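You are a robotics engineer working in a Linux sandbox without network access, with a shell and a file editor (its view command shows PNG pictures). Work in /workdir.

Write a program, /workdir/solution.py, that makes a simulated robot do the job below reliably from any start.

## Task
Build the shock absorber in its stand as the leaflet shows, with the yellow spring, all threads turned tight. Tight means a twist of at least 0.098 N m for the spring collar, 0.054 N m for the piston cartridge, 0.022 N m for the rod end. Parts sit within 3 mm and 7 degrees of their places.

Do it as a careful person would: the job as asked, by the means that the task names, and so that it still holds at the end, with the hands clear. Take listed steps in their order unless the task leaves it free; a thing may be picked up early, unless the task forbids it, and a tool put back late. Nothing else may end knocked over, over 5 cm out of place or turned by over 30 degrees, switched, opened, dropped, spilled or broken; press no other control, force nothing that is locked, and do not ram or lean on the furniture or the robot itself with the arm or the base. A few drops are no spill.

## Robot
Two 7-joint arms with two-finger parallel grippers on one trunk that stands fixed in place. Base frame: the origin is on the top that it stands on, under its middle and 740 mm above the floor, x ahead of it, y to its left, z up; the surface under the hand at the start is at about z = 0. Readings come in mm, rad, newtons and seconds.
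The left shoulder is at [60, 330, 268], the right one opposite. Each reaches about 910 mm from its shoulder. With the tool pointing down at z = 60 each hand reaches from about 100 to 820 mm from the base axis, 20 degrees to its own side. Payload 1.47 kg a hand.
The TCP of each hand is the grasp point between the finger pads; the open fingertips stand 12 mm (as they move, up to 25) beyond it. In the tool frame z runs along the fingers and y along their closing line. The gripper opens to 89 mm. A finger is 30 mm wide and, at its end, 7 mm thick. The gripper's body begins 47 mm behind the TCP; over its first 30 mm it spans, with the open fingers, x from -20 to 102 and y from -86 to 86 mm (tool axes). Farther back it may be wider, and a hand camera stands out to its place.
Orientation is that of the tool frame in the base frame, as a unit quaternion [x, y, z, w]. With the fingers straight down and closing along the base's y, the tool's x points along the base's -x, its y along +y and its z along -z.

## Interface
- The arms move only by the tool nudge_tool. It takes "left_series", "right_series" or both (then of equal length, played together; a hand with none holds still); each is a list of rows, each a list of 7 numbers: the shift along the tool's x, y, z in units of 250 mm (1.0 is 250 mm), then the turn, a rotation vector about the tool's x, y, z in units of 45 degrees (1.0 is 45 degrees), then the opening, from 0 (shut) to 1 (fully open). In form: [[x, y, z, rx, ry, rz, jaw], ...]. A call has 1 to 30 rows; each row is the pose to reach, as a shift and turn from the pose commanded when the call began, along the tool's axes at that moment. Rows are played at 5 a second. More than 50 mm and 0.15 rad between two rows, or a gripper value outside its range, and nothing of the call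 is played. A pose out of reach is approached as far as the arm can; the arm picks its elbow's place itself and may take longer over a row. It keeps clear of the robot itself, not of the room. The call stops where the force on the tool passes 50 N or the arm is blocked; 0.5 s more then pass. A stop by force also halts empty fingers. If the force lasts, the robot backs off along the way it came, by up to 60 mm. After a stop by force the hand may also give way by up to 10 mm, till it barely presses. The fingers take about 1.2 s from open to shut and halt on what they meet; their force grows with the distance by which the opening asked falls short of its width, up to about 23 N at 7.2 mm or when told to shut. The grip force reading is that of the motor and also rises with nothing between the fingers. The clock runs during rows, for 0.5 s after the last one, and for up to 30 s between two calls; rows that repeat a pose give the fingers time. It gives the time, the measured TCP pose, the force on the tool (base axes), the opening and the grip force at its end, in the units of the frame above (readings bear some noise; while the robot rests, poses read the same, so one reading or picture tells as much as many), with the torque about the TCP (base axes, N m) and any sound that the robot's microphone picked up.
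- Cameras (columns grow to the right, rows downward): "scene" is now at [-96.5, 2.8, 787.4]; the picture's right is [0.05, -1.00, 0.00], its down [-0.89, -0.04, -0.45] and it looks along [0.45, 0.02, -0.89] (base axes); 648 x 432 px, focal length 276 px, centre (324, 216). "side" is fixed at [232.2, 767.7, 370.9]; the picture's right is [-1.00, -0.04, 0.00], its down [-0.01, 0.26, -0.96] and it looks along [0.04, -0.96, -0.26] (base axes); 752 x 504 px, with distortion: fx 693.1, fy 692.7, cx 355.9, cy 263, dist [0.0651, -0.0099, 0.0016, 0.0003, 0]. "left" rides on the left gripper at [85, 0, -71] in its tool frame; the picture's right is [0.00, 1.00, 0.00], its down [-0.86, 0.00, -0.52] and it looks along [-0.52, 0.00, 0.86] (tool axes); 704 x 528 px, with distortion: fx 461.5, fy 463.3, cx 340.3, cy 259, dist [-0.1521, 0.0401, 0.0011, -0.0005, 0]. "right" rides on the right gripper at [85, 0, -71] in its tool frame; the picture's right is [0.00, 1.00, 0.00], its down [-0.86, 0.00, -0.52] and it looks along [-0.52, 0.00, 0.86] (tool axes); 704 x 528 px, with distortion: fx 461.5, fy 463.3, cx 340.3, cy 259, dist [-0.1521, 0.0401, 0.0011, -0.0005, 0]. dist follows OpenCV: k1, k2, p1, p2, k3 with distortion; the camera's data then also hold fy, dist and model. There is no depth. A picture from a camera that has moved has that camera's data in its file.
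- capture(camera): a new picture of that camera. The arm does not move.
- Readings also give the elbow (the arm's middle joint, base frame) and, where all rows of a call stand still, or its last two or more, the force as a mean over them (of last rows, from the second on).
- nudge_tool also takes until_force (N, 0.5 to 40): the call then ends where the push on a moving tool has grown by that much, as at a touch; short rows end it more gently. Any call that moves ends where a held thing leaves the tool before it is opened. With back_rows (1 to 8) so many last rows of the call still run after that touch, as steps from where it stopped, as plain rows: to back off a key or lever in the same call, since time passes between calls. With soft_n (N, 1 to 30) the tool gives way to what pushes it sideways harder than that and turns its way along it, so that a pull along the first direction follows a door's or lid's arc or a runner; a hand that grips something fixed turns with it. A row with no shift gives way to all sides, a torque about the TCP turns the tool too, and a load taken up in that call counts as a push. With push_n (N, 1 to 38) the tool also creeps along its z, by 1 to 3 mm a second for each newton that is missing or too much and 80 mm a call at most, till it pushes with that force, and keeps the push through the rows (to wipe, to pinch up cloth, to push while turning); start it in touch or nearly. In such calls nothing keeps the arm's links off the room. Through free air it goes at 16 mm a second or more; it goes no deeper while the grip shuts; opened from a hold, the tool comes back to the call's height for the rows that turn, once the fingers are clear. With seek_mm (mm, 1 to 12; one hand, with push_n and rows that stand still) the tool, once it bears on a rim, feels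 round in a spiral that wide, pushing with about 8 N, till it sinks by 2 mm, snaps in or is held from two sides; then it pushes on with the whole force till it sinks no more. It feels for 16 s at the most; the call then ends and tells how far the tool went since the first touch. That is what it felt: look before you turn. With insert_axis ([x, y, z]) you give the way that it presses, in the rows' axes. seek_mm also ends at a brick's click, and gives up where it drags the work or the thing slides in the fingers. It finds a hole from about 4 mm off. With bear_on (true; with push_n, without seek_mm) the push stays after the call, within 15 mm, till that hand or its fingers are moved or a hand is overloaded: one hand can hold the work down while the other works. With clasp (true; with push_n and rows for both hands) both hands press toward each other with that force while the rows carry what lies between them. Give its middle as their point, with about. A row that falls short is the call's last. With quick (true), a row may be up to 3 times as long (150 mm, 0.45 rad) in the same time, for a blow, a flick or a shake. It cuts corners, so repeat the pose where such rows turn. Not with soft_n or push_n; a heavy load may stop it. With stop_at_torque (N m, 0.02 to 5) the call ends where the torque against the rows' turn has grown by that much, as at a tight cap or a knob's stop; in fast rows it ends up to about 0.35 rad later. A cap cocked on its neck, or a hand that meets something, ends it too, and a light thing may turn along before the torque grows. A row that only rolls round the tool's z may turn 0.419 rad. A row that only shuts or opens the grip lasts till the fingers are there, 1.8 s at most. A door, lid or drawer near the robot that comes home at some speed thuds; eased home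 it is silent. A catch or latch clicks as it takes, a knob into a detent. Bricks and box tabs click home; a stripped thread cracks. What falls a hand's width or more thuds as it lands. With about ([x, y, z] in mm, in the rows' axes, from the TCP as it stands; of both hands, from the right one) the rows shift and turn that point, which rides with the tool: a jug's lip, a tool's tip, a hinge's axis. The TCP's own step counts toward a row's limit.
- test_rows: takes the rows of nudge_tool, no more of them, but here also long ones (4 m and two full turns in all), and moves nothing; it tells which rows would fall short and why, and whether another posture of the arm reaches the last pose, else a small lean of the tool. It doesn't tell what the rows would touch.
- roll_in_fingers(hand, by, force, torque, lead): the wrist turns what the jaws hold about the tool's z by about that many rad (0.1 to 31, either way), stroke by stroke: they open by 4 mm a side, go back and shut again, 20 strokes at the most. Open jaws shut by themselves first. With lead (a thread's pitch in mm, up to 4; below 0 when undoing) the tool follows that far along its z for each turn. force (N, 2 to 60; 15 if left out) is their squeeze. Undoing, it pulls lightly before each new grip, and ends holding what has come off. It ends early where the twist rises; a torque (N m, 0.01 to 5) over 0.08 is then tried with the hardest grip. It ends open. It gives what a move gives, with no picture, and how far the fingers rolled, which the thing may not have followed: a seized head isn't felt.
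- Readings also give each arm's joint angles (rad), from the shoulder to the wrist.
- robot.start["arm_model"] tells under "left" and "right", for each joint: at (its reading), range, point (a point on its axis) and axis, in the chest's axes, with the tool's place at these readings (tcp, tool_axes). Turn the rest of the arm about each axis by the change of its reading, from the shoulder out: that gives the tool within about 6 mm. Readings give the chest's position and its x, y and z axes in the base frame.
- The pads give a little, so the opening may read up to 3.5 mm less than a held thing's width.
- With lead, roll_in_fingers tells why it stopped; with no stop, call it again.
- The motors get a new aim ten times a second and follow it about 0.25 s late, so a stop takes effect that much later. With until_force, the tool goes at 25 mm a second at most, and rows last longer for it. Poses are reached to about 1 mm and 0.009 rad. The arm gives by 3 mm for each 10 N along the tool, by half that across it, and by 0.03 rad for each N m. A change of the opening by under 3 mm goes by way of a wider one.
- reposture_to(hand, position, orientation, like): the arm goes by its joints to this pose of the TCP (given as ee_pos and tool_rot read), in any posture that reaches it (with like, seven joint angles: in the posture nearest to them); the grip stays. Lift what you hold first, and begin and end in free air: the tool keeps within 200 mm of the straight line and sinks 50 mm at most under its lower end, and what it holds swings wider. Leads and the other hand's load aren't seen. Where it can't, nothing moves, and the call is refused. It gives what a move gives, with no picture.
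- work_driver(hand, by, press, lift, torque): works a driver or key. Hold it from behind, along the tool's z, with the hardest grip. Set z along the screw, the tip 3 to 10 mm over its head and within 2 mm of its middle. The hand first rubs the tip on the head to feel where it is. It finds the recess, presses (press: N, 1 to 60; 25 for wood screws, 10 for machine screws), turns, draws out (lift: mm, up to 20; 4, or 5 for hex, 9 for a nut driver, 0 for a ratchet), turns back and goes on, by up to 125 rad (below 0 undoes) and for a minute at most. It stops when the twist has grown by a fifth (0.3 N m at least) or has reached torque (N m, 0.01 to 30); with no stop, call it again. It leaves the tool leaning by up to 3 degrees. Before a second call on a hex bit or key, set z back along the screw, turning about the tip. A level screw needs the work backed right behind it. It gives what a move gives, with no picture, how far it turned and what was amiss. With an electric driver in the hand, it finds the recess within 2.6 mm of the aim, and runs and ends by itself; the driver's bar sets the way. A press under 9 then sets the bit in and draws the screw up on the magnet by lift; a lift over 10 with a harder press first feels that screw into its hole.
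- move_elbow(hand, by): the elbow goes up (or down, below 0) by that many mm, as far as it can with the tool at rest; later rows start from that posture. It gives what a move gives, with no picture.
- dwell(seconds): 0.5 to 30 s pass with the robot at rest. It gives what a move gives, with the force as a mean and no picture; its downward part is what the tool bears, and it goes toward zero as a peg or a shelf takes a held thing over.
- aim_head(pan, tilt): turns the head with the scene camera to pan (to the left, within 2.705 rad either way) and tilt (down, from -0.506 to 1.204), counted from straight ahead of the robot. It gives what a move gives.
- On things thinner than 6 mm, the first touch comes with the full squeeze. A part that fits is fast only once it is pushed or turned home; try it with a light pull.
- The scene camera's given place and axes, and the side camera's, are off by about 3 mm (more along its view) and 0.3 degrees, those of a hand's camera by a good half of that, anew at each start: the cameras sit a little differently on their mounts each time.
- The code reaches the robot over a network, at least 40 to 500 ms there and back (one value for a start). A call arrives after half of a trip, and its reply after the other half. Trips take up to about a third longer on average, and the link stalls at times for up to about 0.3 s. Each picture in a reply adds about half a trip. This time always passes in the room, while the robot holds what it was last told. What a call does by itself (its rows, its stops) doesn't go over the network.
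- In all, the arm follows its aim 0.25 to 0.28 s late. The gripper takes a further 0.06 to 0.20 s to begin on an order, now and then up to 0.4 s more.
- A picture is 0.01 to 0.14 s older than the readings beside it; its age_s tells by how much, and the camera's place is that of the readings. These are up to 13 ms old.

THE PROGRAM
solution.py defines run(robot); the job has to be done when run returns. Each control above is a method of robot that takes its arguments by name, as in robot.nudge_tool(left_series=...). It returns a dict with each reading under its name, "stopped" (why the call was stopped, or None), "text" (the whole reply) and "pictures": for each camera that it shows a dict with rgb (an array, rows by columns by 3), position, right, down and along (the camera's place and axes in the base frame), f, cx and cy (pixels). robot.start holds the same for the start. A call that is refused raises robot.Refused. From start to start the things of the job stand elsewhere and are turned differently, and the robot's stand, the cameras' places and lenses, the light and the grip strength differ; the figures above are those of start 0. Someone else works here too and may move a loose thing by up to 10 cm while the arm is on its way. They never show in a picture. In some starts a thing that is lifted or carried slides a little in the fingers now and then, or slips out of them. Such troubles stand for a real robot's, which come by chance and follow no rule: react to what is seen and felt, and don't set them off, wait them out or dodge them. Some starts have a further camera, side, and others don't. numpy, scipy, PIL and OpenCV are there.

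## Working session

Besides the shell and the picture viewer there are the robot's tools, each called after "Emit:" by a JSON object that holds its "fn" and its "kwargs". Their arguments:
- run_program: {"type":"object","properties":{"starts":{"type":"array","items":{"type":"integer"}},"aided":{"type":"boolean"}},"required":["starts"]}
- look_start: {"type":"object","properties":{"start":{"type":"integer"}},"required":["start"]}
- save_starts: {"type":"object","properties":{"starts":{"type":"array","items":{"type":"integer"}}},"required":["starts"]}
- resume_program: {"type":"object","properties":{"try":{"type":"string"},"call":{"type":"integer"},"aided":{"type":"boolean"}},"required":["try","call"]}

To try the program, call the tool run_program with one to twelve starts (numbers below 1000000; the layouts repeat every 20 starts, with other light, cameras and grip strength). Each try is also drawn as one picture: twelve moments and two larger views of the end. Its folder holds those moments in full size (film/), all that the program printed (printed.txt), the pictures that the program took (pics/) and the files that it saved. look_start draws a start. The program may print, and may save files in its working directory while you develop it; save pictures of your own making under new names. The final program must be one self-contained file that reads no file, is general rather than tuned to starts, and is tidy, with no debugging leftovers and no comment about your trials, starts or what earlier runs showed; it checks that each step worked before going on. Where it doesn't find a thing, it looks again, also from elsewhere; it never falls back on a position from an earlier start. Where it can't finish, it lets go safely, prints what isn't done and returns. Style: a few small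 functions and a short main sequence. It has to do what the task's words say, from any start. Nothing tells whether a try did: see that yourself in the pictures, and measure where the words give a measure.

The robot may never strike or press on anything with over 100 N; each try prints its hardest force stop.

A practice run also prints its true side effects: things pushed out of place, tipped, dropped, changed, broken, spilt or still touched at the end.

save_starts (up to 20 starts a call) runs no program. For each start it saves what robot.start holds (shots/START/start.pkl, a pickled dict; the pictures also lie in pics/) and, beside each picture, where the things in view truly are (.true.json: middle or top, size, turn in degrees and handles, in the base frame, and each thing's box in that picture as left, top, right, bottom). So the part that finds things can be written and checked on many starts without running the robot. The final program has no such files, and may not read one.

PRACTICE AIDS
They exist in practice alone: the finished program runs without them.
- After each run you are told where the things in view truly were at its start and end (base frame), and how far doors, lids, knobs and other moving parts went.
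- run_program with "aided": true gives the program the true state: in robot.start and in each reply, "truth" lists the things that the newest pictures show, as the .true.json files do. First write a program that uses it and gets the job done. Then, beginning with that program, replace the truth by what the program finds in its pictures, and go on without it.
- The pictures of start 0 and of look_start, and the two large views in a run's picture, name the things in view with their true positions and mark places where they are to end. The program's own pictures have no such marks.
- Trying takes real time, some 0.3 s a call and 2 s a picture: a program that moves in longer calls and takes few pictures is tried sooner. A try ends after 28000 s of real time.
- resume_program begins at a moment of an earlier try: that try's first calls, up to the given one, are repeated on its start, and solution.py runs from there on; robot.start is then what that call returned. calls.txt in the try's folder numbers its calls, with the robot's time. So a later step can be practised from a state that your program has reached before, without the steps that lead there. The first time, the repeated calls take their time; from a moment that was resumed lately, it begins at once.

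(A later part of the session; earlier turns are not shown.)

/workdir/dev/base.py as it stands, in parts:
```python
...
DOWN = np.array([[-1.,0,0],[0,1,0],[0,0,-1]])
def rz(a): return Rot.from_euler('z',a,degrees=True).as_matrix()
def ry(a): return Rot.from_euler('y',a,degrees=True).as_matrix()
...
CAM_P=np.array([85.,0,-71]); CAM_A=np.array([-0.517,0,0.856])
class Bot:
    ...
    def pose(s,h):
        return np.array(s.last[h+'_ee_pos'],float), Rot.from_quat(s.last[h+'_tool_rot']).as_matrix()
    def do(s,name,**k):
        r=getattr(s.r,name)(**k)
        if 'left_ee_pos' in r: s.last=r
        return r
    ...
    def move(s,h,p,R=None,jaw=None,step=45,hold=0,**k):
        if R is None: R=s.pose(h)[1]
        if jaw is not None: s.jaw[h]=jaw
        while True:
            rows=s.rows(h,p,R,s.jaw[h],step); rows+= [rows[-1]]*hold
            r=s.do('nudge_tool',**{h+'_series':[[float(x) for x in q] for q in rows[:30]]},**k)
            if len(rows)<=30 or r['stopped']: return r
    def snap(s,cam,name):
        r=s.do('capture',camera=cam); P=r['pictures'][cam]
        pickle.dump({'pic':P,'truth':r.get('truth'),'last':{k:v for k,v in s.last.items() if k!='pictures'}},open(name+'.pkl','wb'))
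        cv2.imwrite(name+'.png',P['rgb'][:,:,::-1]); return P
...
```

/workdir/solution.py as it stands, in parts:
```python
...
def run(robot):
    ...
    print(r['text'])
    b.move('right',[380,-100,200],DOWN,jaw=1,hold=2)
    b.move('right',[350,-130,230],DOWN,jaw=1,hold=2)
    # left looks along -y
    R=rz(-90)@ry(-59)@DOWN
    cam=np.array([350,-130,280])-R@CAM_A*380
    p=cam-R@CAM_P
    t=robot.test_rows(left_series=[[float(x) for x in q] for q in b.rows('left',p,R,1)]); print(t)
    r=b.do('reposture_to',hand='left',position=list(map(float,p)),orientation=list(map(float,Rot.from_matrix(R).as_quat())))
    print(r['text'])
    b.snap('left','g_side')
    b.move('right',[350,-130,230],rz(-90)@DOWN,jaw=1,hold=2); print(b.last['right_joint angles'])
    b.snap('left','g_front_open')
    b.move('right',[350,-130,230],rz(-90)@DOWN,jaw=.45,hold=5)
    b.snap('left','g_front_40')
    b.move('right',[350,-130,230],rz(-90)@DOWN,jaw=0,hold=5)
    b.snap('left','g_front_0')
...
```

View /workdir/dev/m.png

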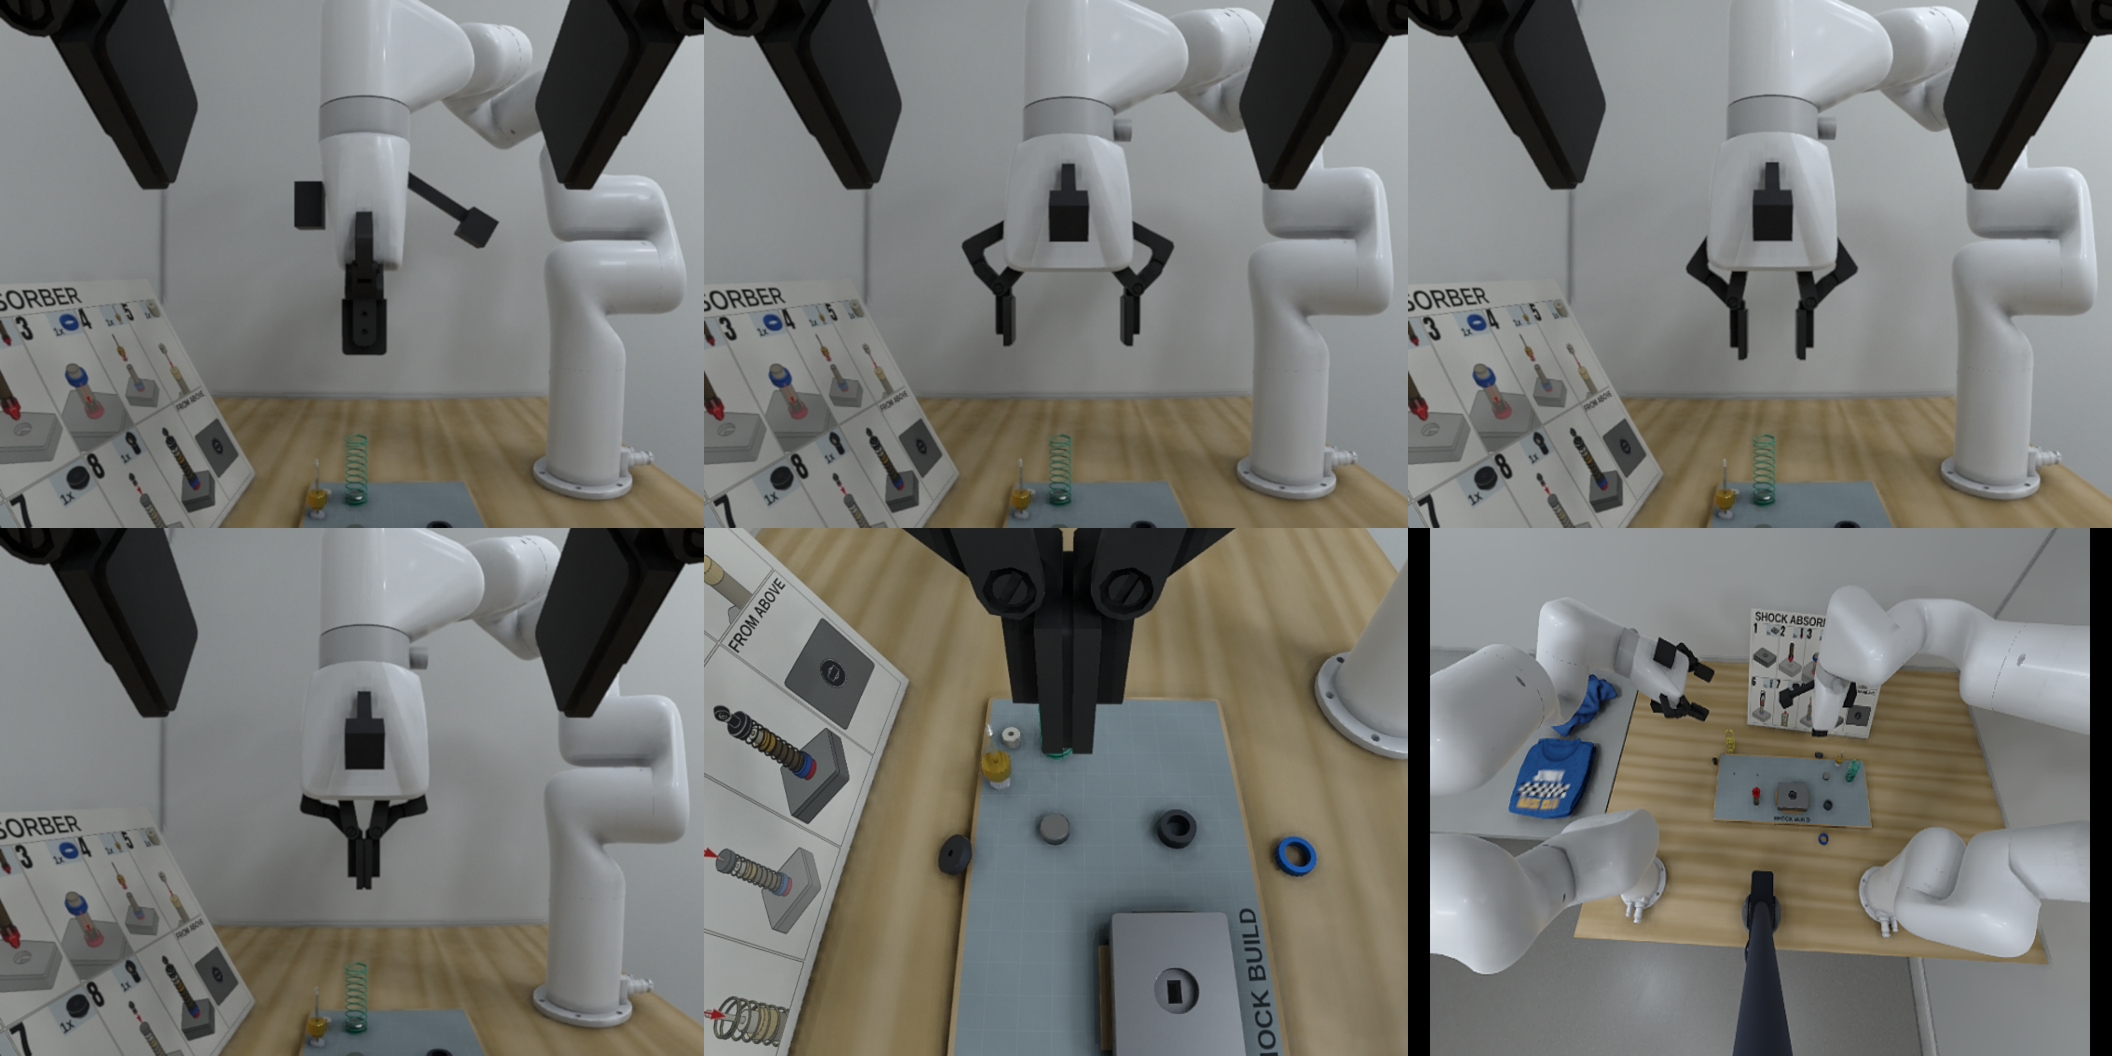

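```bash
cd /workdir; cat > dev/vis.py <<'E'
import numpy as np, cv2, pickle
from scipy.spatial.transform import Rotation as Rot
def load(n): return pickle.load(open(n if n.endswith('.pkl') else n+'.pkl','rb'))
def KD(P): return np.array([[P['f'],0,P['cx']],[0,P.get('fy',P['f']),P['cy']],[0,0,1.]]),np.array(P.get('dist',np.zeros(5)),float)
def RC(P): return np.array([P['right'],P['down'],P['along']],float)
def proj(P,X):
    X=np.asarray(X,float); sh=X.shape[:-1]
    c=(X.reshape(-1,3)-P['position'])@RC(P).T
    K,d=KD(P); x=c[:,0]/c[:,2]; y=c[:,1]/c[:,2]; r=x*x+y*y; g=1+d[0]*r+d[1]*r*r+d[4]*r**3
    u=x*g+2*d[2]*x*y+d[3]*(r+2*x*x); v=y*g+d[2]*(r+2*y*y)+2*d[3]*x*y
    return np.stack([K[0,0]*u+K[0,2],K[1,1]*v+K[1,2]],-1).reshape(*sh,2)
def ray(P,uv):
    K,d=KD(P); n=cv2.undistortPointsIter(np.asarray(uv,float).reshape(-1,1,2),K,d,None,None,(3,30,1e-9)).reshape(-1,2)
    r=np.c_[n,np.ones(len(n))]@RC(P); return r/np.linalg.norm(r,axis=1)[:,None]
def plane_view(P,o,a,b,ra,rb,s,grid=10):
    """resample picture on plane o+a*u+b*v, s px/mm"""
    u=np.arange(ra[0],ra[1],1/s); v=np.arange(rb[0],rb[1],1/s)
    X=np.asarray(o,float)+u[None,:,None]*np.asarray(a,float)+v[:,None,None]*np.asarray(b,float)
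    q=proj(P,X).astype(np.float32); im=cv2.remap(P['rgb'],q[...,0],q[...,1],cv2.INTER_CUBIC)
    if grid:
        im=np.clip(im.astype(float)*1.5,0,255).astype(np.uint8); ov=im.copy()
        for g in range(int(np.ceil(ra[0]/grid))*grid,int(ra[1]),grid):
            x=int((g-ra[0])*s); cv2.line(ov,(x,0),(x,len(v)),(255,0,0) if g==0 else (0,255,255),1); cv2.putText(im,str(g),(x+1,10),0,.35,(255,0,255),1);cv2.putText(ov,str(g),(x+1,10),0,.35,(255,0,255),1)
        for g in range(int(np.ceil(rb[0]/grid))*grid,int(rb[1]),grid):
            y=int((g-rb[0])*s); cv2.line(ov,(0,y),(len(u),y),(255,0,0) if g==0 else (0,255,255),1); cv2.putText(im,str(g),(1,y-1),0,.35,(255,0,255),1);cv2.putText(ov,str(g),(1,y-1),0,.35,(255,0,255),1)
        im=cv2.addWeighted(im,.65,ov,.35,0)
    return im
def tool(d,h): return np.array(d['last'][h+'_ee_pos']),Rot.from_quat(d['last'][h+'_tool_rot']).as_matrix()
def save(f,ims,cols=None):
    cols=cols or len(ims); h=max(i.shape[0] for i in ims); w=max(i.shape[1] for i in ims)
    M=np.zeros((h*((len(ims)+cols-1)//cols),w*cols,3),np.uint8)
    for k,i in enumerate(ims):
        if i.ndim==2: i=np.dstack([i]*3)
        M[(k//cols)*h:(k//cols)*h+i.shape[0],(k%cols)*w:(k%cols)*w+i.shape[1]]=i
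    cv2.imwrite(f,M[:,:,::-1])
E
cd dev; python3 - <<'E'
from vis import *
ims=[]
for n,ax in (('g_side',0),('g_front_open',1),('g_front_40',1),('g_front_0',1)):
    d=load('../runs/003_start0/'+n); p,R=tool(d,'right')
    ims.append(plane_view(d['pic'],p,R[:,ax],R[:,2],(-110,120),(-260,40),2.2,20))
save('m.png',ims)
E
```

```text
(no output)
```

View /workdir/dev/m.png

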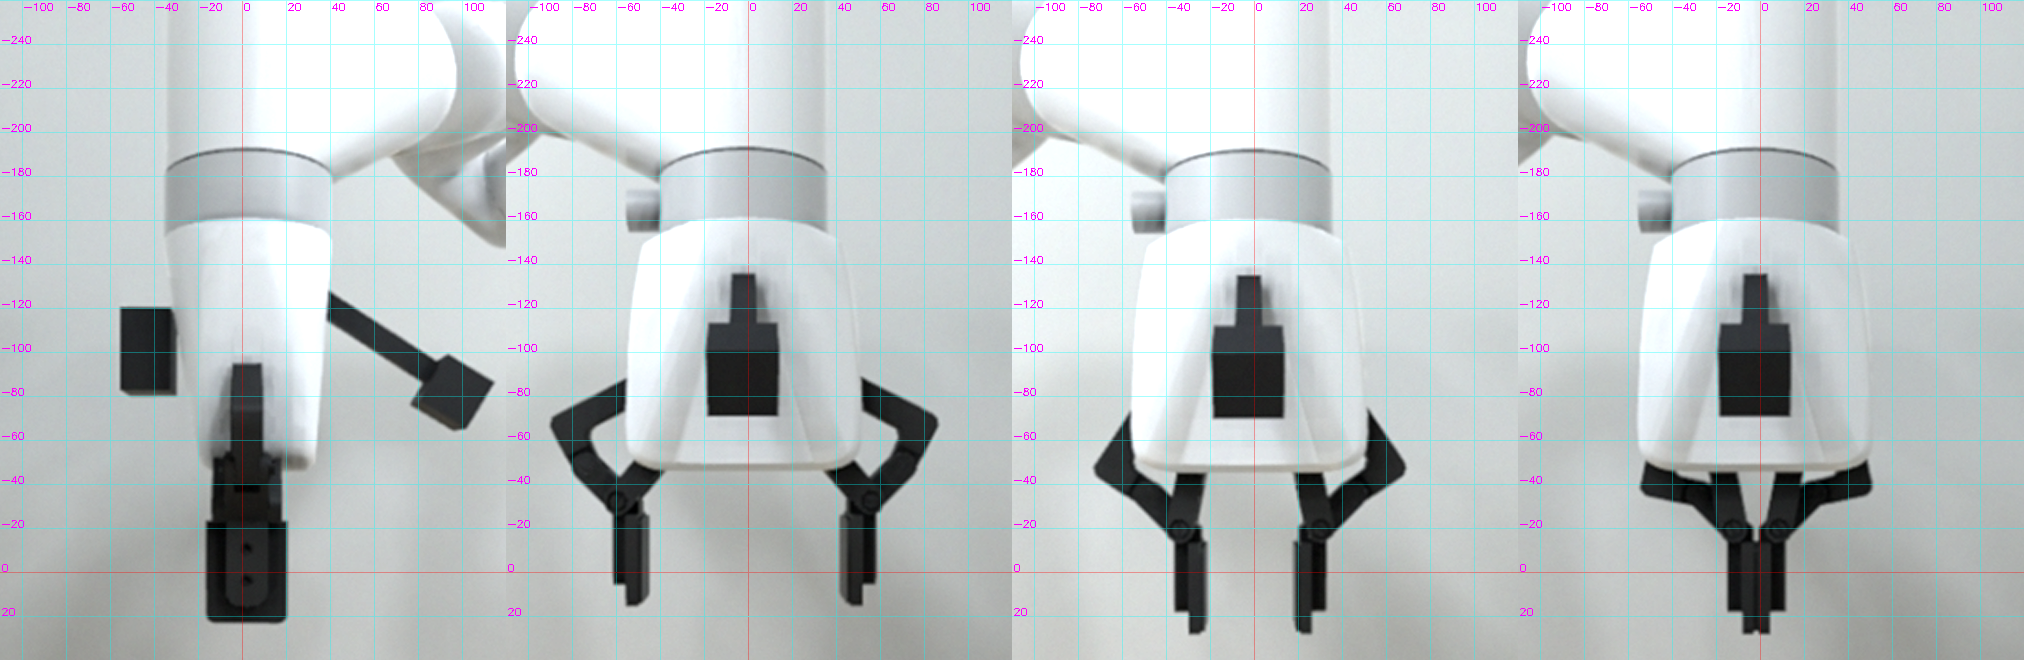

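```bash
cd /workdir
cat dev/base.py > solution.py; cat >> solution.py <<'E'
def run(robot):
    b=Bot(robot)
    b.move('left',[344,300,350])
    b.move('right',[300,-84,150],DOWN,hold=2)
    b.snap('right','s00')
    k=0
    def step(d):
        nonlocal k
        p0,R0=b.pose('right')
        r=b.do('nudge_tool',right_series=[[*[float(x)/250 for x in DOWN.T@np.array(d)],0,0,0,1]]*2)
        p,R=b.pose('right'); k+=1
        print(d,(p-p0).round(1),p,r['right_tool_rot'])
        b.snap('right',f's{k:02d}')
    for d in ([.4,0,0],[0,.4,0],[0,0,.4]):
        for s in (1,1,1,1,-1,-1,-1,-1): step([s*x for x in d])
    for d in ([20,0,0],[0,20,0],[0,0,20]):
        for s in (1,-1,-1,1): step([s*x for x in d])
    # calibration set
    i=0
    for yaw in (0,-45,-90,-135,-180,-225):
        for tilt in (0,25):
            R=rz(yaw)@ry(tilt)@DOWN
            b.move('right',np.array([289,-84,20])-R@CAM_A*250-R@CAM_P,R,hold=3)
            print(b.last['right_joint angles'],b.last['right_ee_pos'])
            b.snap('right',f'c{i:02d}'); i+=1
E
```

```text
(no output)
```

Emit:
{"fn": "run_program", "kwargs": {"starts": [0]}}

```text
start 0: the program ran to its end; ended at 93 s after 99 calls; force stops 0; side effects: none; picture: runs/004_start0/film.png
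truly, at the start (base frame, mm): shock body middle [274.0, 26.0, 47.0], turned -90.0 degrees; bump stop middle [395.0, -274.0, 14.0], turned -87.0 degrees; yellow spring middle [438.0, 120.0, 39.0], turned 171.0 degrees; spring cup middle [427.0, -175.0, 10.0], turned 104.0 degrees; spring collar middle [186.0, -177.0, 4.0], turned 116.0 degrees; piston cartridge middle [401.0, -235.0, 43.0], turned 123.0 degrees; rod end middle [391.0, 168.0, 13.0], turned 89.0 degrees; shock leaflet middle [607.0, -146.0, 133.0], turned -94.0 degrees; green spring middle [359.0, -269.0, 48.0], turned -90.0 degrees; shock stand middle [289.0, -84.0, 21.0], turned -90.0 degrees; shock board middle [319.0, -84.0, 12.0], turned -90.0 degrees
truly, at the end (base frame, mm): shock body middle [274.0, 26.0, 47.0], turned -90.0 degrees; bump stop middle [395.0, -274.0, 14.0], turned -87.0 degrees; yellow spring middle [438.0, 120.0, 39.0], turned 171.0 degrees; spring cup middle [427.0, -175.0, 10.0], turned 104.0 degrees; spring collar middle [186.0, -177.0, 4.0], turned 116.0 degrees; piston cartridge middle [401.0, -235.0, 43.0], turned 123.0 degrees; rod end middle [391.0, 168.0, 13.0], turned 89.0 degrees; shock stand middle [289.0, -84.0, 21.0], turned -90.0 degrees; shock board middle [319.0, -84.0, 12.0], turned -90.0 degrees; green spring middle [359.0, -269.0, 48.0], turned -90.0 degrees; shock leaflet middle [607.0, -146.0, 133.0], turned -94.0 degrees
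0.1 -82.9 150.1] [-0.001, 1.0, 0.0, 0.0]
[0, -0.4, 0] [-0.3 -1.1 -0.5] [299.8 -84.  149.6] [0.0, 1.0, 0.0, 0.0]
[0, -0.4, 0] [0.1 0.  0.1] [299.9 -84.  149.7] [0.0, 1.0, 0.0, 0.0]
[0, 0, 0.4] [-1.1 -0.1  0.8] [298.8 -84.1 150.5] [-0.001, 1.0, 0.0, 0.0]
[0, 0, 0.4] [0.1 0.  0. ] [298.9 -84.1 150.5] [0.0, 1.0, 0.0, 0.0]
[0, 0, 0.4] [0. 0. 0.] [298.9 -84.1 150.5] [0.0, 1.0, 0.0, 0.0]
[0, 0, 0.4] [ 0.8 -0.2  1.5] [299.7 -84.3 152. ] [0.0, 1.0, 0.0, 0.0]
[0, 0, -0.4] [-0.2  0.  -0.1] [299.5 -84.3 151.9] [0.0, 1.0, 0.0, 0.0]
[0, 0, -0.4] [ 0.4  0.1 -1.3] [299.9 -84.2 150.6] [0.0, 1.0, 0.0, 0.0]
[0, 0, -0.4] [0.  0.1 0.1] [299.9 -84.1 150.7] [0.0, 1.0, 0.0, 0.0]
[0, 0, -0.4] [ 0.  -0.1  0. ] [299.9 -84.2 150.7] [0.0, 1.0, 0.0, 0.0]
[20, 0, 0] [19.  -0.9 -0.4] [318.9 -85.1 150.3] [0.0, 1.0, 0.0, 0.0]
[-20, 0, 0] [-19.1   0.6  -1.3] [299.8 -84.5 149. ] [0.0, 1.0, 0.0, 0.0]
[-20, 0, 0] [-18.6   1.5   1.6] [281.2 -83.  150.6] [0.0, 1.0, 0.0, 0.0]
[20, 0, 0] [19.1 -0.7  0.8] [300.3 -83.7 151.4] [0.0, 1.0, 0.0, 0.0]
[0, 20, 0] [ 1.2 19.2 -0.1] [301.5 -64.5 151.3] [-0.001, 1.0, 0.0, 0.0]
[0, -20, 0] [ -1.4 -21.9  -0.9] [300.1 -86.4 150.4] [-0.001, 1.0, 0.0, 0.0]
[0, -20, 0] [ -0.3 -19.9  -1. ] [ 299.8 -106.3  149.4] [0.0, 1.0, 0.0, 0.0]
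[0, 20, 0] [ 1.1 22.7 -1. ] [300.9 -83.6 148.4] [0.0, 1.0, 0.0, 0.0]
[0, 0, 20] [-0.6 -0.2 22.4] [300.3 -83.8 170.8] [-0.001, 1.0, 0.001, 0.0]
[0, 0, -20] [  0.5   0.2 -20. ] [300.8 -83.6 150.8] [0.0, 1.0, 0.0, 0.0]
[0, 0, -20] [  1.2  -0.5 -19.8] [302.  -84.1 131. ] [-0.001, 1.0, 0.0, 0.0]
[0, 0, 20] [-0.1 -0.8 19.7] [301.9 -84.9 150.7] [0.0, 1.0, 0.0, 0.0]
[1.477, -0.553, -0.536, 2.681, -0.33, 0.976, -1.943] [244.7, -83.4, 163.1]
[1.656, -0.098, -1.016, 2.264, 0.183, 1.29, -2.569] [307.6, -85.2, 169.6]
[1.438, -0.389, -0.476, 2.595, -0.225, 0.901, -1.22] [258.1, -51.3, 159.3]
[1.463, -0.492, -0.913, 2.562, 0.054, 0.972, -1.766] [303.0, -98.9, 169.1]
[1.269, -0.269, -0.361, 2.503, -0.117, 0.89, -0.572] [289.1, -40.3, 162.7]
[1.162, -0.754, -0.627, 2.885, -0.108, 0.646, -0.873] [288.3, -104.8, 168.8]
[1.058, -0.209, -0.232, 2.457, -0.066, 0.892, 0.086] [321.0, -50.7, 162.5]
[0.944, -0.822, -0.171, 3.033, -0.269, 0.492, 0.223] [275.0, -98.3, 170.8]
[0.822, -0.253, -0.089, 2.505, -0.031, 0.892, 0.752] [333.9, -84.6, 162.1]
[0.815, -0.614, 0.258, 2.85, -0.358, 0.698, 1.299] [268.2, -82.8, 168.4]
[0.658, -0.368, 0.026, 2.609, 0.012, 0.899, 1.463] [320.3, -117.3, 161.3]
[0.665, -0.29, 0.447, 2.513, -0.335, 1.052, 2.066] [274.8, -68.1, 169.3]
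```

```bash
cd /workdir/runs; cd $(ls | tail -1); cat printed.txt | cut -c1-200
```

```text
[0.4, 0, 0] [ 2.   1.  -0.1] [299.8 -85.1 150.6] [0.0, 1.0, 0.0, 0.0]
[0.4, 0, 0] [0.7 0.3 0. ] [300.5 -84.8 150.6] [0.0, 1.0, 0.0, 0.0]
[0.4, 0, 0] [-0.1  0.  -0.1] [300.4 -84.8 150.5] [0.0, 1.0, 0.0, 0.0]
[0.4, 0, 0] [ 0.5  0.1 -0.4] [300.9 -84.7 150.1] [0.0, 1.0, 0.0, 0.0]
[-0.4, 0, 0] [ 0.  -0.2 -0.3] [300.9 -84.9 149.8] [0.0, 1.0, 0.0, 0.0]
[-0.4, 0, 0] [-1.  -0.1 -0.2] [299.9 -85.  149.6] [0.0, 1.0, 0.0, 0.0]
[-0.4, 0, 0] [0.1 0.1 0. ] [300.  -84.9 149.6] [0.0, 1.0, 0.0, 0.0]
[-0.4, 0, 0] [-0.1  1.   0.2] [299.9 -83.9 149.8] [0.0, 1.0, 0.0, 0.0]
[0, 0.4, 0] [-0.1  0.  -0.1] [299.8 -83.9 149.7] [0.0, 1.0, 0.0, 0.0]
[0, 0.4, 0] [0.2 1.1 0.2] [300.  -82.8 149.9] [0.0, 1.0, 0.0, 0.0]
[0, 0.4, 0] [0. 0. 0.] [300.  -82.8 149.9] [0.0, 1.0, 0.0, 0.0]
[0, 0.4, 0] [ 0.  -0.1  0. ] [300.  -82.9 149.9] [0.0, 1.0, 0.0, 0.0]
[0, -0.4, 0] [-1.3 -0.2 -0.2] [298.7 -83.1 149.7] [0.0, 1.0, 0.0, 0.0]
[0, -0.4, 0] [1.4 0.2 0.4] [300.1 -82.9 150.1] [-0.001, 1.0, 0.0, 0.0]
[0, -0.4, 0] [-0.3 -1.1 -0.5] [299.8 -84.  149.6] [0.0, 1.0, 0.0, 0.0]
[0, -0.4, 0] [0.1 0.  0.1] [299.9 -84.  149.7] [0.0, 1.0, 0.0, 0.0]
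[0, 0, 0.4] [-1.1 -0.1  0.8] [298.8 -84.1 150.5] [-0.001, 1.0, 0.0, 0.0]
[0, 0, 0.4] [0.1 0.  0. ] [298.9 -84.1 150.5] [0.0, 1.0, 0.0, 0.0]
[0, 0, 0.4] [0. 0. 0.] [298.9 -84.1 150.5] [0.0, 1.0, 0.0, 0.0]
[0, 0, 0.4] [ 0.8 -0.2  1.5] [299.7 -84.3 152. ] [0.0, 1.0, 0.0, 0.0]
[0, 0, -0.4] [-0.2  0.  -0.1] [299.5 -84.3 151.9] [0.0, 1.0, 0.0, 0.0]
[0, 0, -0.4] [ 0.4  0.1 -1.3] [299.9 -84.2 150.6] [0.0, 1.0, 0.0, 0.0]
[0, 0, -0.4] [0.  0.1 0.1] [299.9 -84.1 150.7] [0.0, 1.0, 0.0, 0.0]
[0, 0, -0.4] [ 0.  -0.1  0. ] [299.9 -84.2 150.7] [0.0, 1.0, 0.0, 0.0]
[20, 0, 0] [19.  -0.9 -0.4] [318.9 -85.1 150.3] [0.0, 1.0, 0.0, 0.0]
[-20, 0, 0] [-19.1   0.6  -1.3] [299.8 -84.5 149. ] [0.0, 1.0, 0.0, 0.0]
[-20, 0, 0] [-18.6   1.5   1.6] [281.2 -83.  150.6] [0.0, 1.0, 0.0, 0.0]
[20, 0, 0] [19.1 -0.7  0.8] [300.3 -83.7 151.4] [0.0, 1.0, 0.0, 0.0]
[0, 20, 0] [ 1.2 19.2 -0.1] [301.5 -64.5 151.3] [-0.001, 1.0, 0.0, 0.0]
[0, -20, 0] [ -1.4 -21.9  -0.9] [300.1 -86.4 150.4] [-0.001, 1.0, 0.0, 0.0]
[0, -20, 0] [ -0.3 -19.9  -1. ] [ 299.8 -106.3  149.4] [0.0, 1.0, 0.0, 0.0]
[0, 20, 0] [ 1.1 22.7 -1. ] [300.9 -83.6 148.4] [0.0, 1.0, 0.0, 0.0]
[0, 0, 20] [-0.6 -0.2 22.4] [300.3 -83.8 170.8] [-0.001, 1.0, 0.001, 0.0]
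[0, 0, -20] [  0.5   0.2 -20. ] [300.8 -83.6 150.8] [0.0, 1.0, 0.0, 0.0]
[0, 0, -20] [  1.2  -0.5 -19.8] [302.  -84.1 131. ] [-0.001, 1.0, 0.0, 0.0]
[0, 0, 20] [-0.1 -0.8 19.7] [301.9 -84.9 150.7] [0.0, 1.0, 0.0, 0.0]
[1.477, -0.553, -0.536, 2.681, -0.33, 0.976, -1.943] [244.7, -83.4, 163.1]
[1.656, -0.098, -1.016, 2.264, 0.183, 1.29, -2.569] [307.6, -85.2, 169.6]
[1.438, -0.389, -0.476, 2.595, -0.225, 0.901, -1.22] [258.1, -51.3, 159.3]
[1.463, -0.492, -0.913, 2.562, 0.054, 0.972, -1.766] [303.0, -98.9, 169.1]
[1.269, -0.269, -0.361, 2.503, -0.117, 0.89, -0.572] [289.1, -40.3, 162.7]
[1.162, -0.754, -0.627, 2.885, -0.108, 0.646, -0.873] [288.3, -104.8, 168.8]
[1.058, -0.209, -0.232, 2.457, -0.066, 0.892, 0.086] [321.0, -50.7, 162.5]
[0.944, -0.822, -0.171, 3.033, -0.269, 0.492, 0.223] [275.0, -98.3, 170.8]
[0.822, -0.253, -0.089, 2.505, -0.031, 0.892, 0.752] [333.9, -84.6, 162.1]
[0.815, -0.614, 0.258, 2.85, -0.358, 0.698, 1.299] [268.2, -82.8, 168.4]
[0.658, -0.368, 0.026, 2.609, 0.012, 0.899, 1.463] [320.3, -117.3, 161.3]
[0.665, -0.29, 0.447, 2.513, -0.335, 1.052, 2.066] [274.8, -68.1, 169.3]
```

```bash
cd /workdir/dev; cat > t1.py <<'E'
from vis import *
D='../runs/004_start0/'
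def pv(n,z=9):
    d=load(D+n); P=d['pic']
    return cv2.cvtColor(plane_view(P,[0,0,z],[0,1,0],[1,0,0],(-130,-40),(222,245),6,0),cv2.COLOR_RGB2GRAY).astype(np.float32),d
def pv2(n):
    d=load(D+n); P=d['pic']
    return cv2.cvtColor(plane_view(P,[0,0,32],[0,1,0],[1,0,0],(-104,-64),(269,309),6,0),cv2.COLOR_RGB2GRAY).astype(np.float32),d
for f,names in ((pv2,[f's{k:02d}' for k in range(37)]),(pv,[f'c{k:02d}' for k in range(12)])):
    a,d0=f(names[0]); out=[]
    for n in names[1:]:
        b,d=f(n)
        W=np.eye(2,3,dtype=np.float32)
        (sx,sy),_=cv2.phaseCorrelate(a-a.mean(),b-b.mean(),cv2.createHanningWindow(a.shape[::-1],cv2.CV_32F)); W[:,2]=sx,sy
        try: cc,W=cv2.findTransformECC(a,b,W,cv2.MOTION_TRANSLATION,(3,50,1e-5),None,5)
        except Exception as e: cc=0
        out.append(f'{n}:{W[1,2]/6:.2f},{W[0,2]/6:.2f}')
    print(' '.join(out))
save('m.png',[plane_view(load(D+f'c{k:02d}')['pic'],[0,0,9],[0,-1,0],[-1,0,0],(0,170),(-350,-200),2,0) for k in range(12)],6)
E
python3 t1.py
```

```text
s01:0.18,-0.04 s02:0.16,-0.04 s03:0.10,-0.02 s04:0.10,-0.01 s05:0.11,-0.01 s06:0.05,-0.16 s07:0.03,-0.14 s08:0.11,-0.06 s09:0.06,-0.03 s10:0.01,-0.18 s11:0.02,-0.15 s12:0.02,-0.15 s13:-0.10,-0.01 s14:0.17,-0.09 s15:0.05,-0.33 s16:0.02,-0.26 s17:0.12,-0.18 s18:0.11,-0.19 s19:0.10,-0.19 s20:-0.07,-0.10 s21:0.01,-0.08 s22:0.18,-0.05 s23:0.20,-0.05 s24:0.11,-0.05 s25:0.09,-0.09 s26:0.16,-0.02 s27:-0.01,-0.26 s28:-0.26,-0.09 s29:0.19,-0.18 s30:0.19,-0.13 s31:-0.08,-0.03 s32:0.22,-0.14 s33:-0.06,-0.08 s34:0.03,-0.04 s35:-0.01,-0.13 s36:0.03,0.17
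c01:-0.21,-0.02 c02:0.44,1.24 c03:0.39,1.25 c04:2.11,2.47 c05:1.72,1.79 c06:4.03,1.68 c07:3.14,1.44 c08:3.30,-1.94 c09:3.75,0.31 c10:3.79,-3.43 c11:3.36,-1.49
```

View /workdir/dev/m.png

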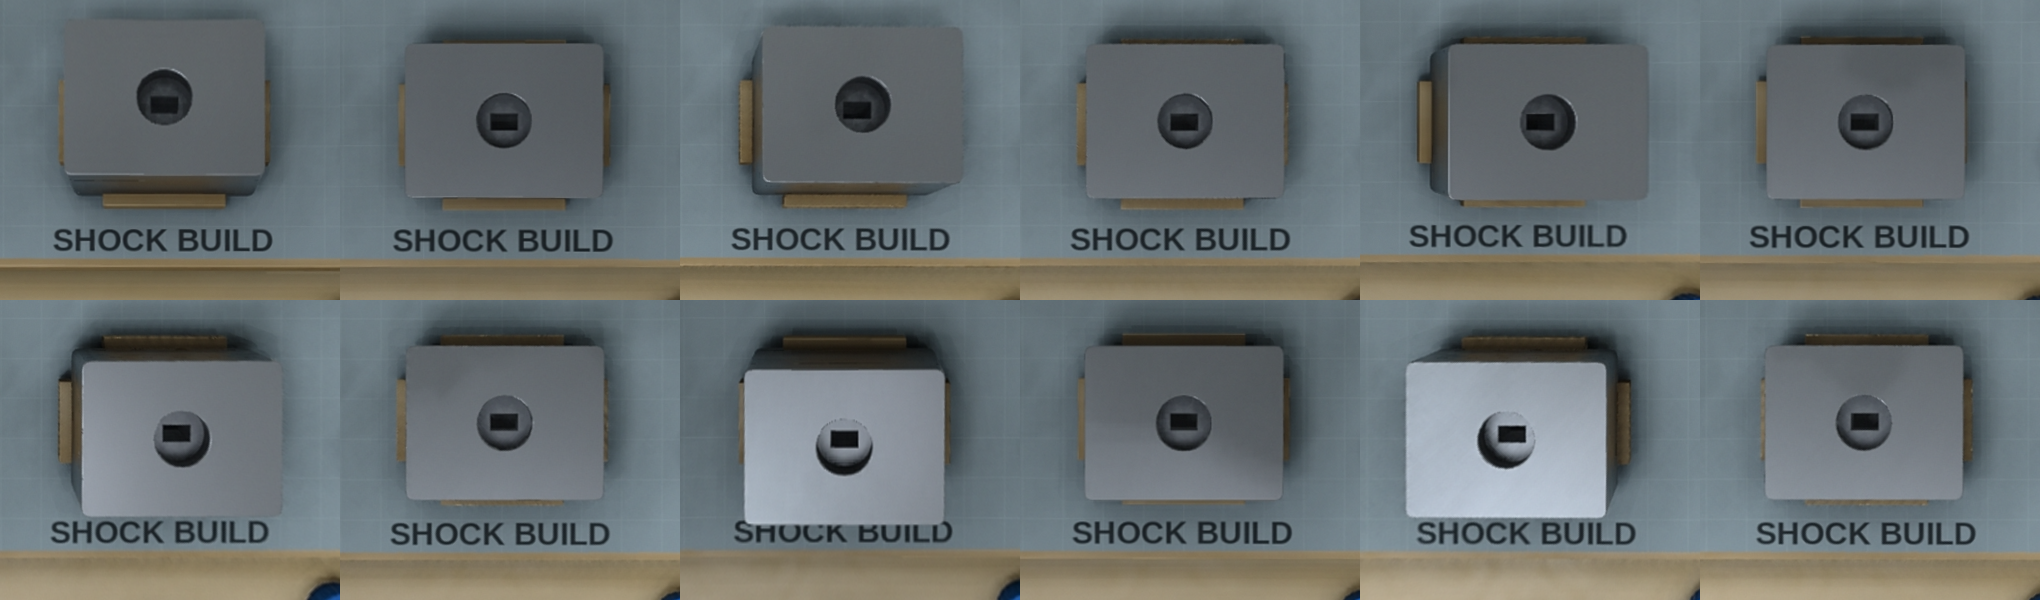

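```bash
cd /workdir/dev; cat > t2.py <<'E'
from vis import *
from scipy.optimize import least_squares
D='../runs/004_start0/'
ds=[load(D+f'c{k:02d}') for k in range(12)]
pts=[(231,y,9) for y in (-125,-110,-95,-80,-65,-50)]+[(289,-84,32)]+[(289+a,-84+b,32) for a in(-33,33) for b in (-43,43)]+[(274,-194,21)]
def patch(P,c,h=10): 
    g=cv2.cvtColor(plane_view(P,c,[1,0,0],[0,1,0],(-h,h),(-h,h),4,0),cv2.COLOR_RGB2GRAY).astype(np.float32); return g
obs=[]
for j,c in enumerate(pts[:6]):
    a=patch(ds[1]['pic'],c,9)
    for i,d in enumerate(ds):
        b=patch(d['pic'],c,16)
        m=cv2.matchTemplate(b,a,cv2.TM_CCOEFF_NORMED); _,s,_,(x,y)=cv2.minMaxLoc(m)
        if s<.8 or not(0<x<m.shape[1]-1 and 0<y<m.shape[0]-1): continue
        dx=.5*(m[y,x-1]-m[y,x+1])/(m[y,x-1]-2*m[y,x]+m[y,x+1]); dy=.5*(m[y-1,x]-m[y+1,x])/(m[y-1,x]-2*m[y,x]+m[y+1,x])
        X=np.array(c,float)+[(x+dx)/4-7,(y+dy)/4-7,0]
        obs.append((i,j,proj(d['pic'],X)))
print(len(obs))
def corr(P,e):
    Q=dict(P); R=RC(P); Q['position']=P['position']+e[:3]@R
    Q['right'],Q['down'],Q['along']=Rot.from_rotvec(e[3:6]/250).as_matrix().T@R; return Q
def res(v):
    Ps=[corr(d['pic'],v[:6]) for d in ds]; X=np.c_[v[7:].reshape(-1,2),np.full(6,v[6])]
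    return np.concatenate([proj(Ps[i],X[j])-u for i,j,u in obs]+[v[:3]/1.5*.3,v[3:6]/.75*.3])
v0=np.r_[np.zeros(6),9,np.array(pts[:6])[:,:2].ravel()]
print('rms before',res(v0).std())
s=least_squares(res,v0); print(s.x[:7].round(2),'rms px',s.fun.std())
r=s.fun[:-6].reshape(-1,2)
for i in range(12): print(i,np.mean([r[k] for k,o in enumerate(obs) if o[0]==i] or [[0,0]],0).round(2),end='; ')
for i in range(12):
    p,R=tool(ds[i],'right'); P=ds[i]['pic']; print((R.T@(P['position']-p)).round(1),(R.T@P['along']).round(4),(R.T@P['right']).round(4))
save('m.png',[plane_view(corr(ds[i]['pic'],s.x),[289,-84,32],[0,1,0],[1,0,0],(-50,50),(-40,40),7,5) for i in (1,7,9)])
E
python3 t2.py
```

```text
63
rms before 3.089354231259982
[ 0.46 -0.14 -0.25 -1.93 -0.37 -1.54  8.96] rms px 0.22112506505238363
0 [-0.21 -0.07]; 1 [-0.12  0.11]; 2 [ 0.25 -0.21]; 3 [ 0.02 -0.04]; 4 [-0.1   0.31]; 5 [ 0.1  -0.22]; 6 [-0.27  0.14]; 7 [ 0.07 -0.09]; 8 [0. 0.]; 9 [ 0.44 -0.11]; 10 [-0.31 -0.24]; 11 [-0.04  0.34]; [ 84.8   1.6 -70.4] [-0.5169  0.0029  0.8561] [ 0.0021  1.     -0.0021]
[ 85.1   1.8 -70.7] [-0.5166  0.0015  0.8562] [ 0.0029  1.     -0.    ]
[ 85.7   1.3 -70.4] [-0.5161  0.0016  0.8565] [ 7.0e-04  1.0e+00 -1.5e-03]
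[ 85.6   1.1 -69.8] [-0.516   0.0026  0.8566] [ 0.0021  1.     -0.0018]
[ 86.6   0.4 -70.2] [-5.163e-01 -4.000e-04  8.565e-01] [8.e-04 1.e+00 1.e-03]
[ 86.5   0.3 -70.2] [-5.156e-01 -7.000e-04  8.568e-01] [9.0e-04 1.0e+00 1.3e-03]
[ 86.4  -0.7 -70.7] [-5.164e-01 -5.000e-04  8.564e-01] [0.0021 1.     0.0019]
[ 86.2  -0.8 -69.8] [-0.5166 -0.001   0.8562] [9.0e-04 1.0e+00 1.8e-03]
[ 85.2  -1.2 -70.5] [-0.5168 -0.0017  0.856 ] [7.0e-04 1.0e+00 2.5e-03]
[ 85.3  -1.8 -70.6] [-0.5169 -0.0012  0.856 ] [0.001  1.     0.0018]
[ 84.2  -1.1 -71. ] [-5.176e-01 -5.000e-04  8.557e-01] [2.e-04 1.e+00 8.e-04]
[ 84.3  -1.3 -70.8] [-5.182e-01 -4.000e-04  8.553e-01] [8.0e-04 1.0e+00 1.1e-03]
```

View /workdir/dev/m.png

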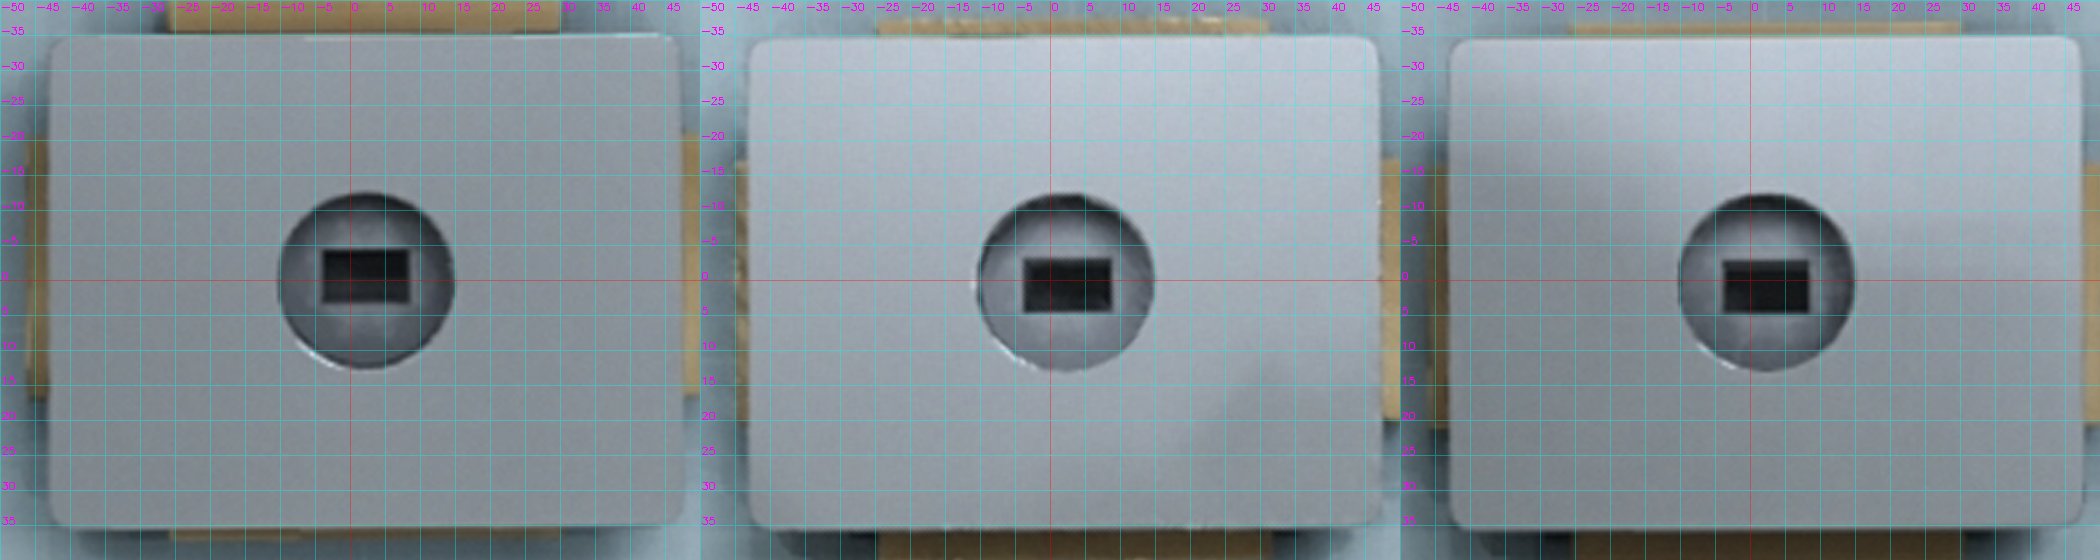

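```bash
cd /workdir/dev; cat >> vis.py <<'E'
MOUNT_R=np.array([[0,1,0],[-0.8562,0,-0.5166],[-0.5166,0,0.8562]]); MOUNT_P=np.array([85.3,0,-70.7])
def cam(d,h,e=np.zeros(6)):
    p,R=tool(d,h); Q=dict(d['pic']); Q['position']=p+R@(MOUNT_P+e[:3]@MOUNT_R)
    Q['right'],Q['down'],Q['along']=Rot.from_rotvec(e[3:6]/250).as_matrix().T@MOUNT_R@R.T; return Q
E
sed -i "s/Ps=\[corr(d\['pic'\],v\[:6\]) for d in ds\]/Ps=[cam(d,'right',v[:6]) for d in ds]/; s/corr(ds\[i\]\['pic'\],s.x)/cam(ds[i],'right',s.x)/; /^for i in range(12):$/,+1d" t2.py; echo "print(s.x[7:].round(2)); J=s.jac; print('sd',np.sqrt(np.diag(np.linalg.inv(J.T@J)))[:7].round(2)*.25)" >> t2.py; python3 t2.py
```

```text
63
rms before 3.3355960585152253
[ 1.23  0.21  2.12 -1.81 -0.93 -0.66  8.81] rms px 0.22844526756008351
0 [-0.05 -0.25]; 1 [-0.12 -0.27]; 2 [0.42 0.01]; 3 [0.35 0.3 ]; 4 [-0.17  0.15]; 5 [-0.45  0.02]; 6 [0.15 0.19]; 7 [ 0.14 -0.05]; 8 [0. 0.]; 9 [-0.09 -0.09]; 10 [-0.09 -0.11]; 11 [-0.17  0.08]; [ 233.2  -126.78  233.18 -111.84  233.19  -96.93  233.2   -82.03  233.18
  -67.11  233.16  -52.21]
sd [0.305  0.325  1.1425 0.3    0.2925 0.51   0.105 ]
```

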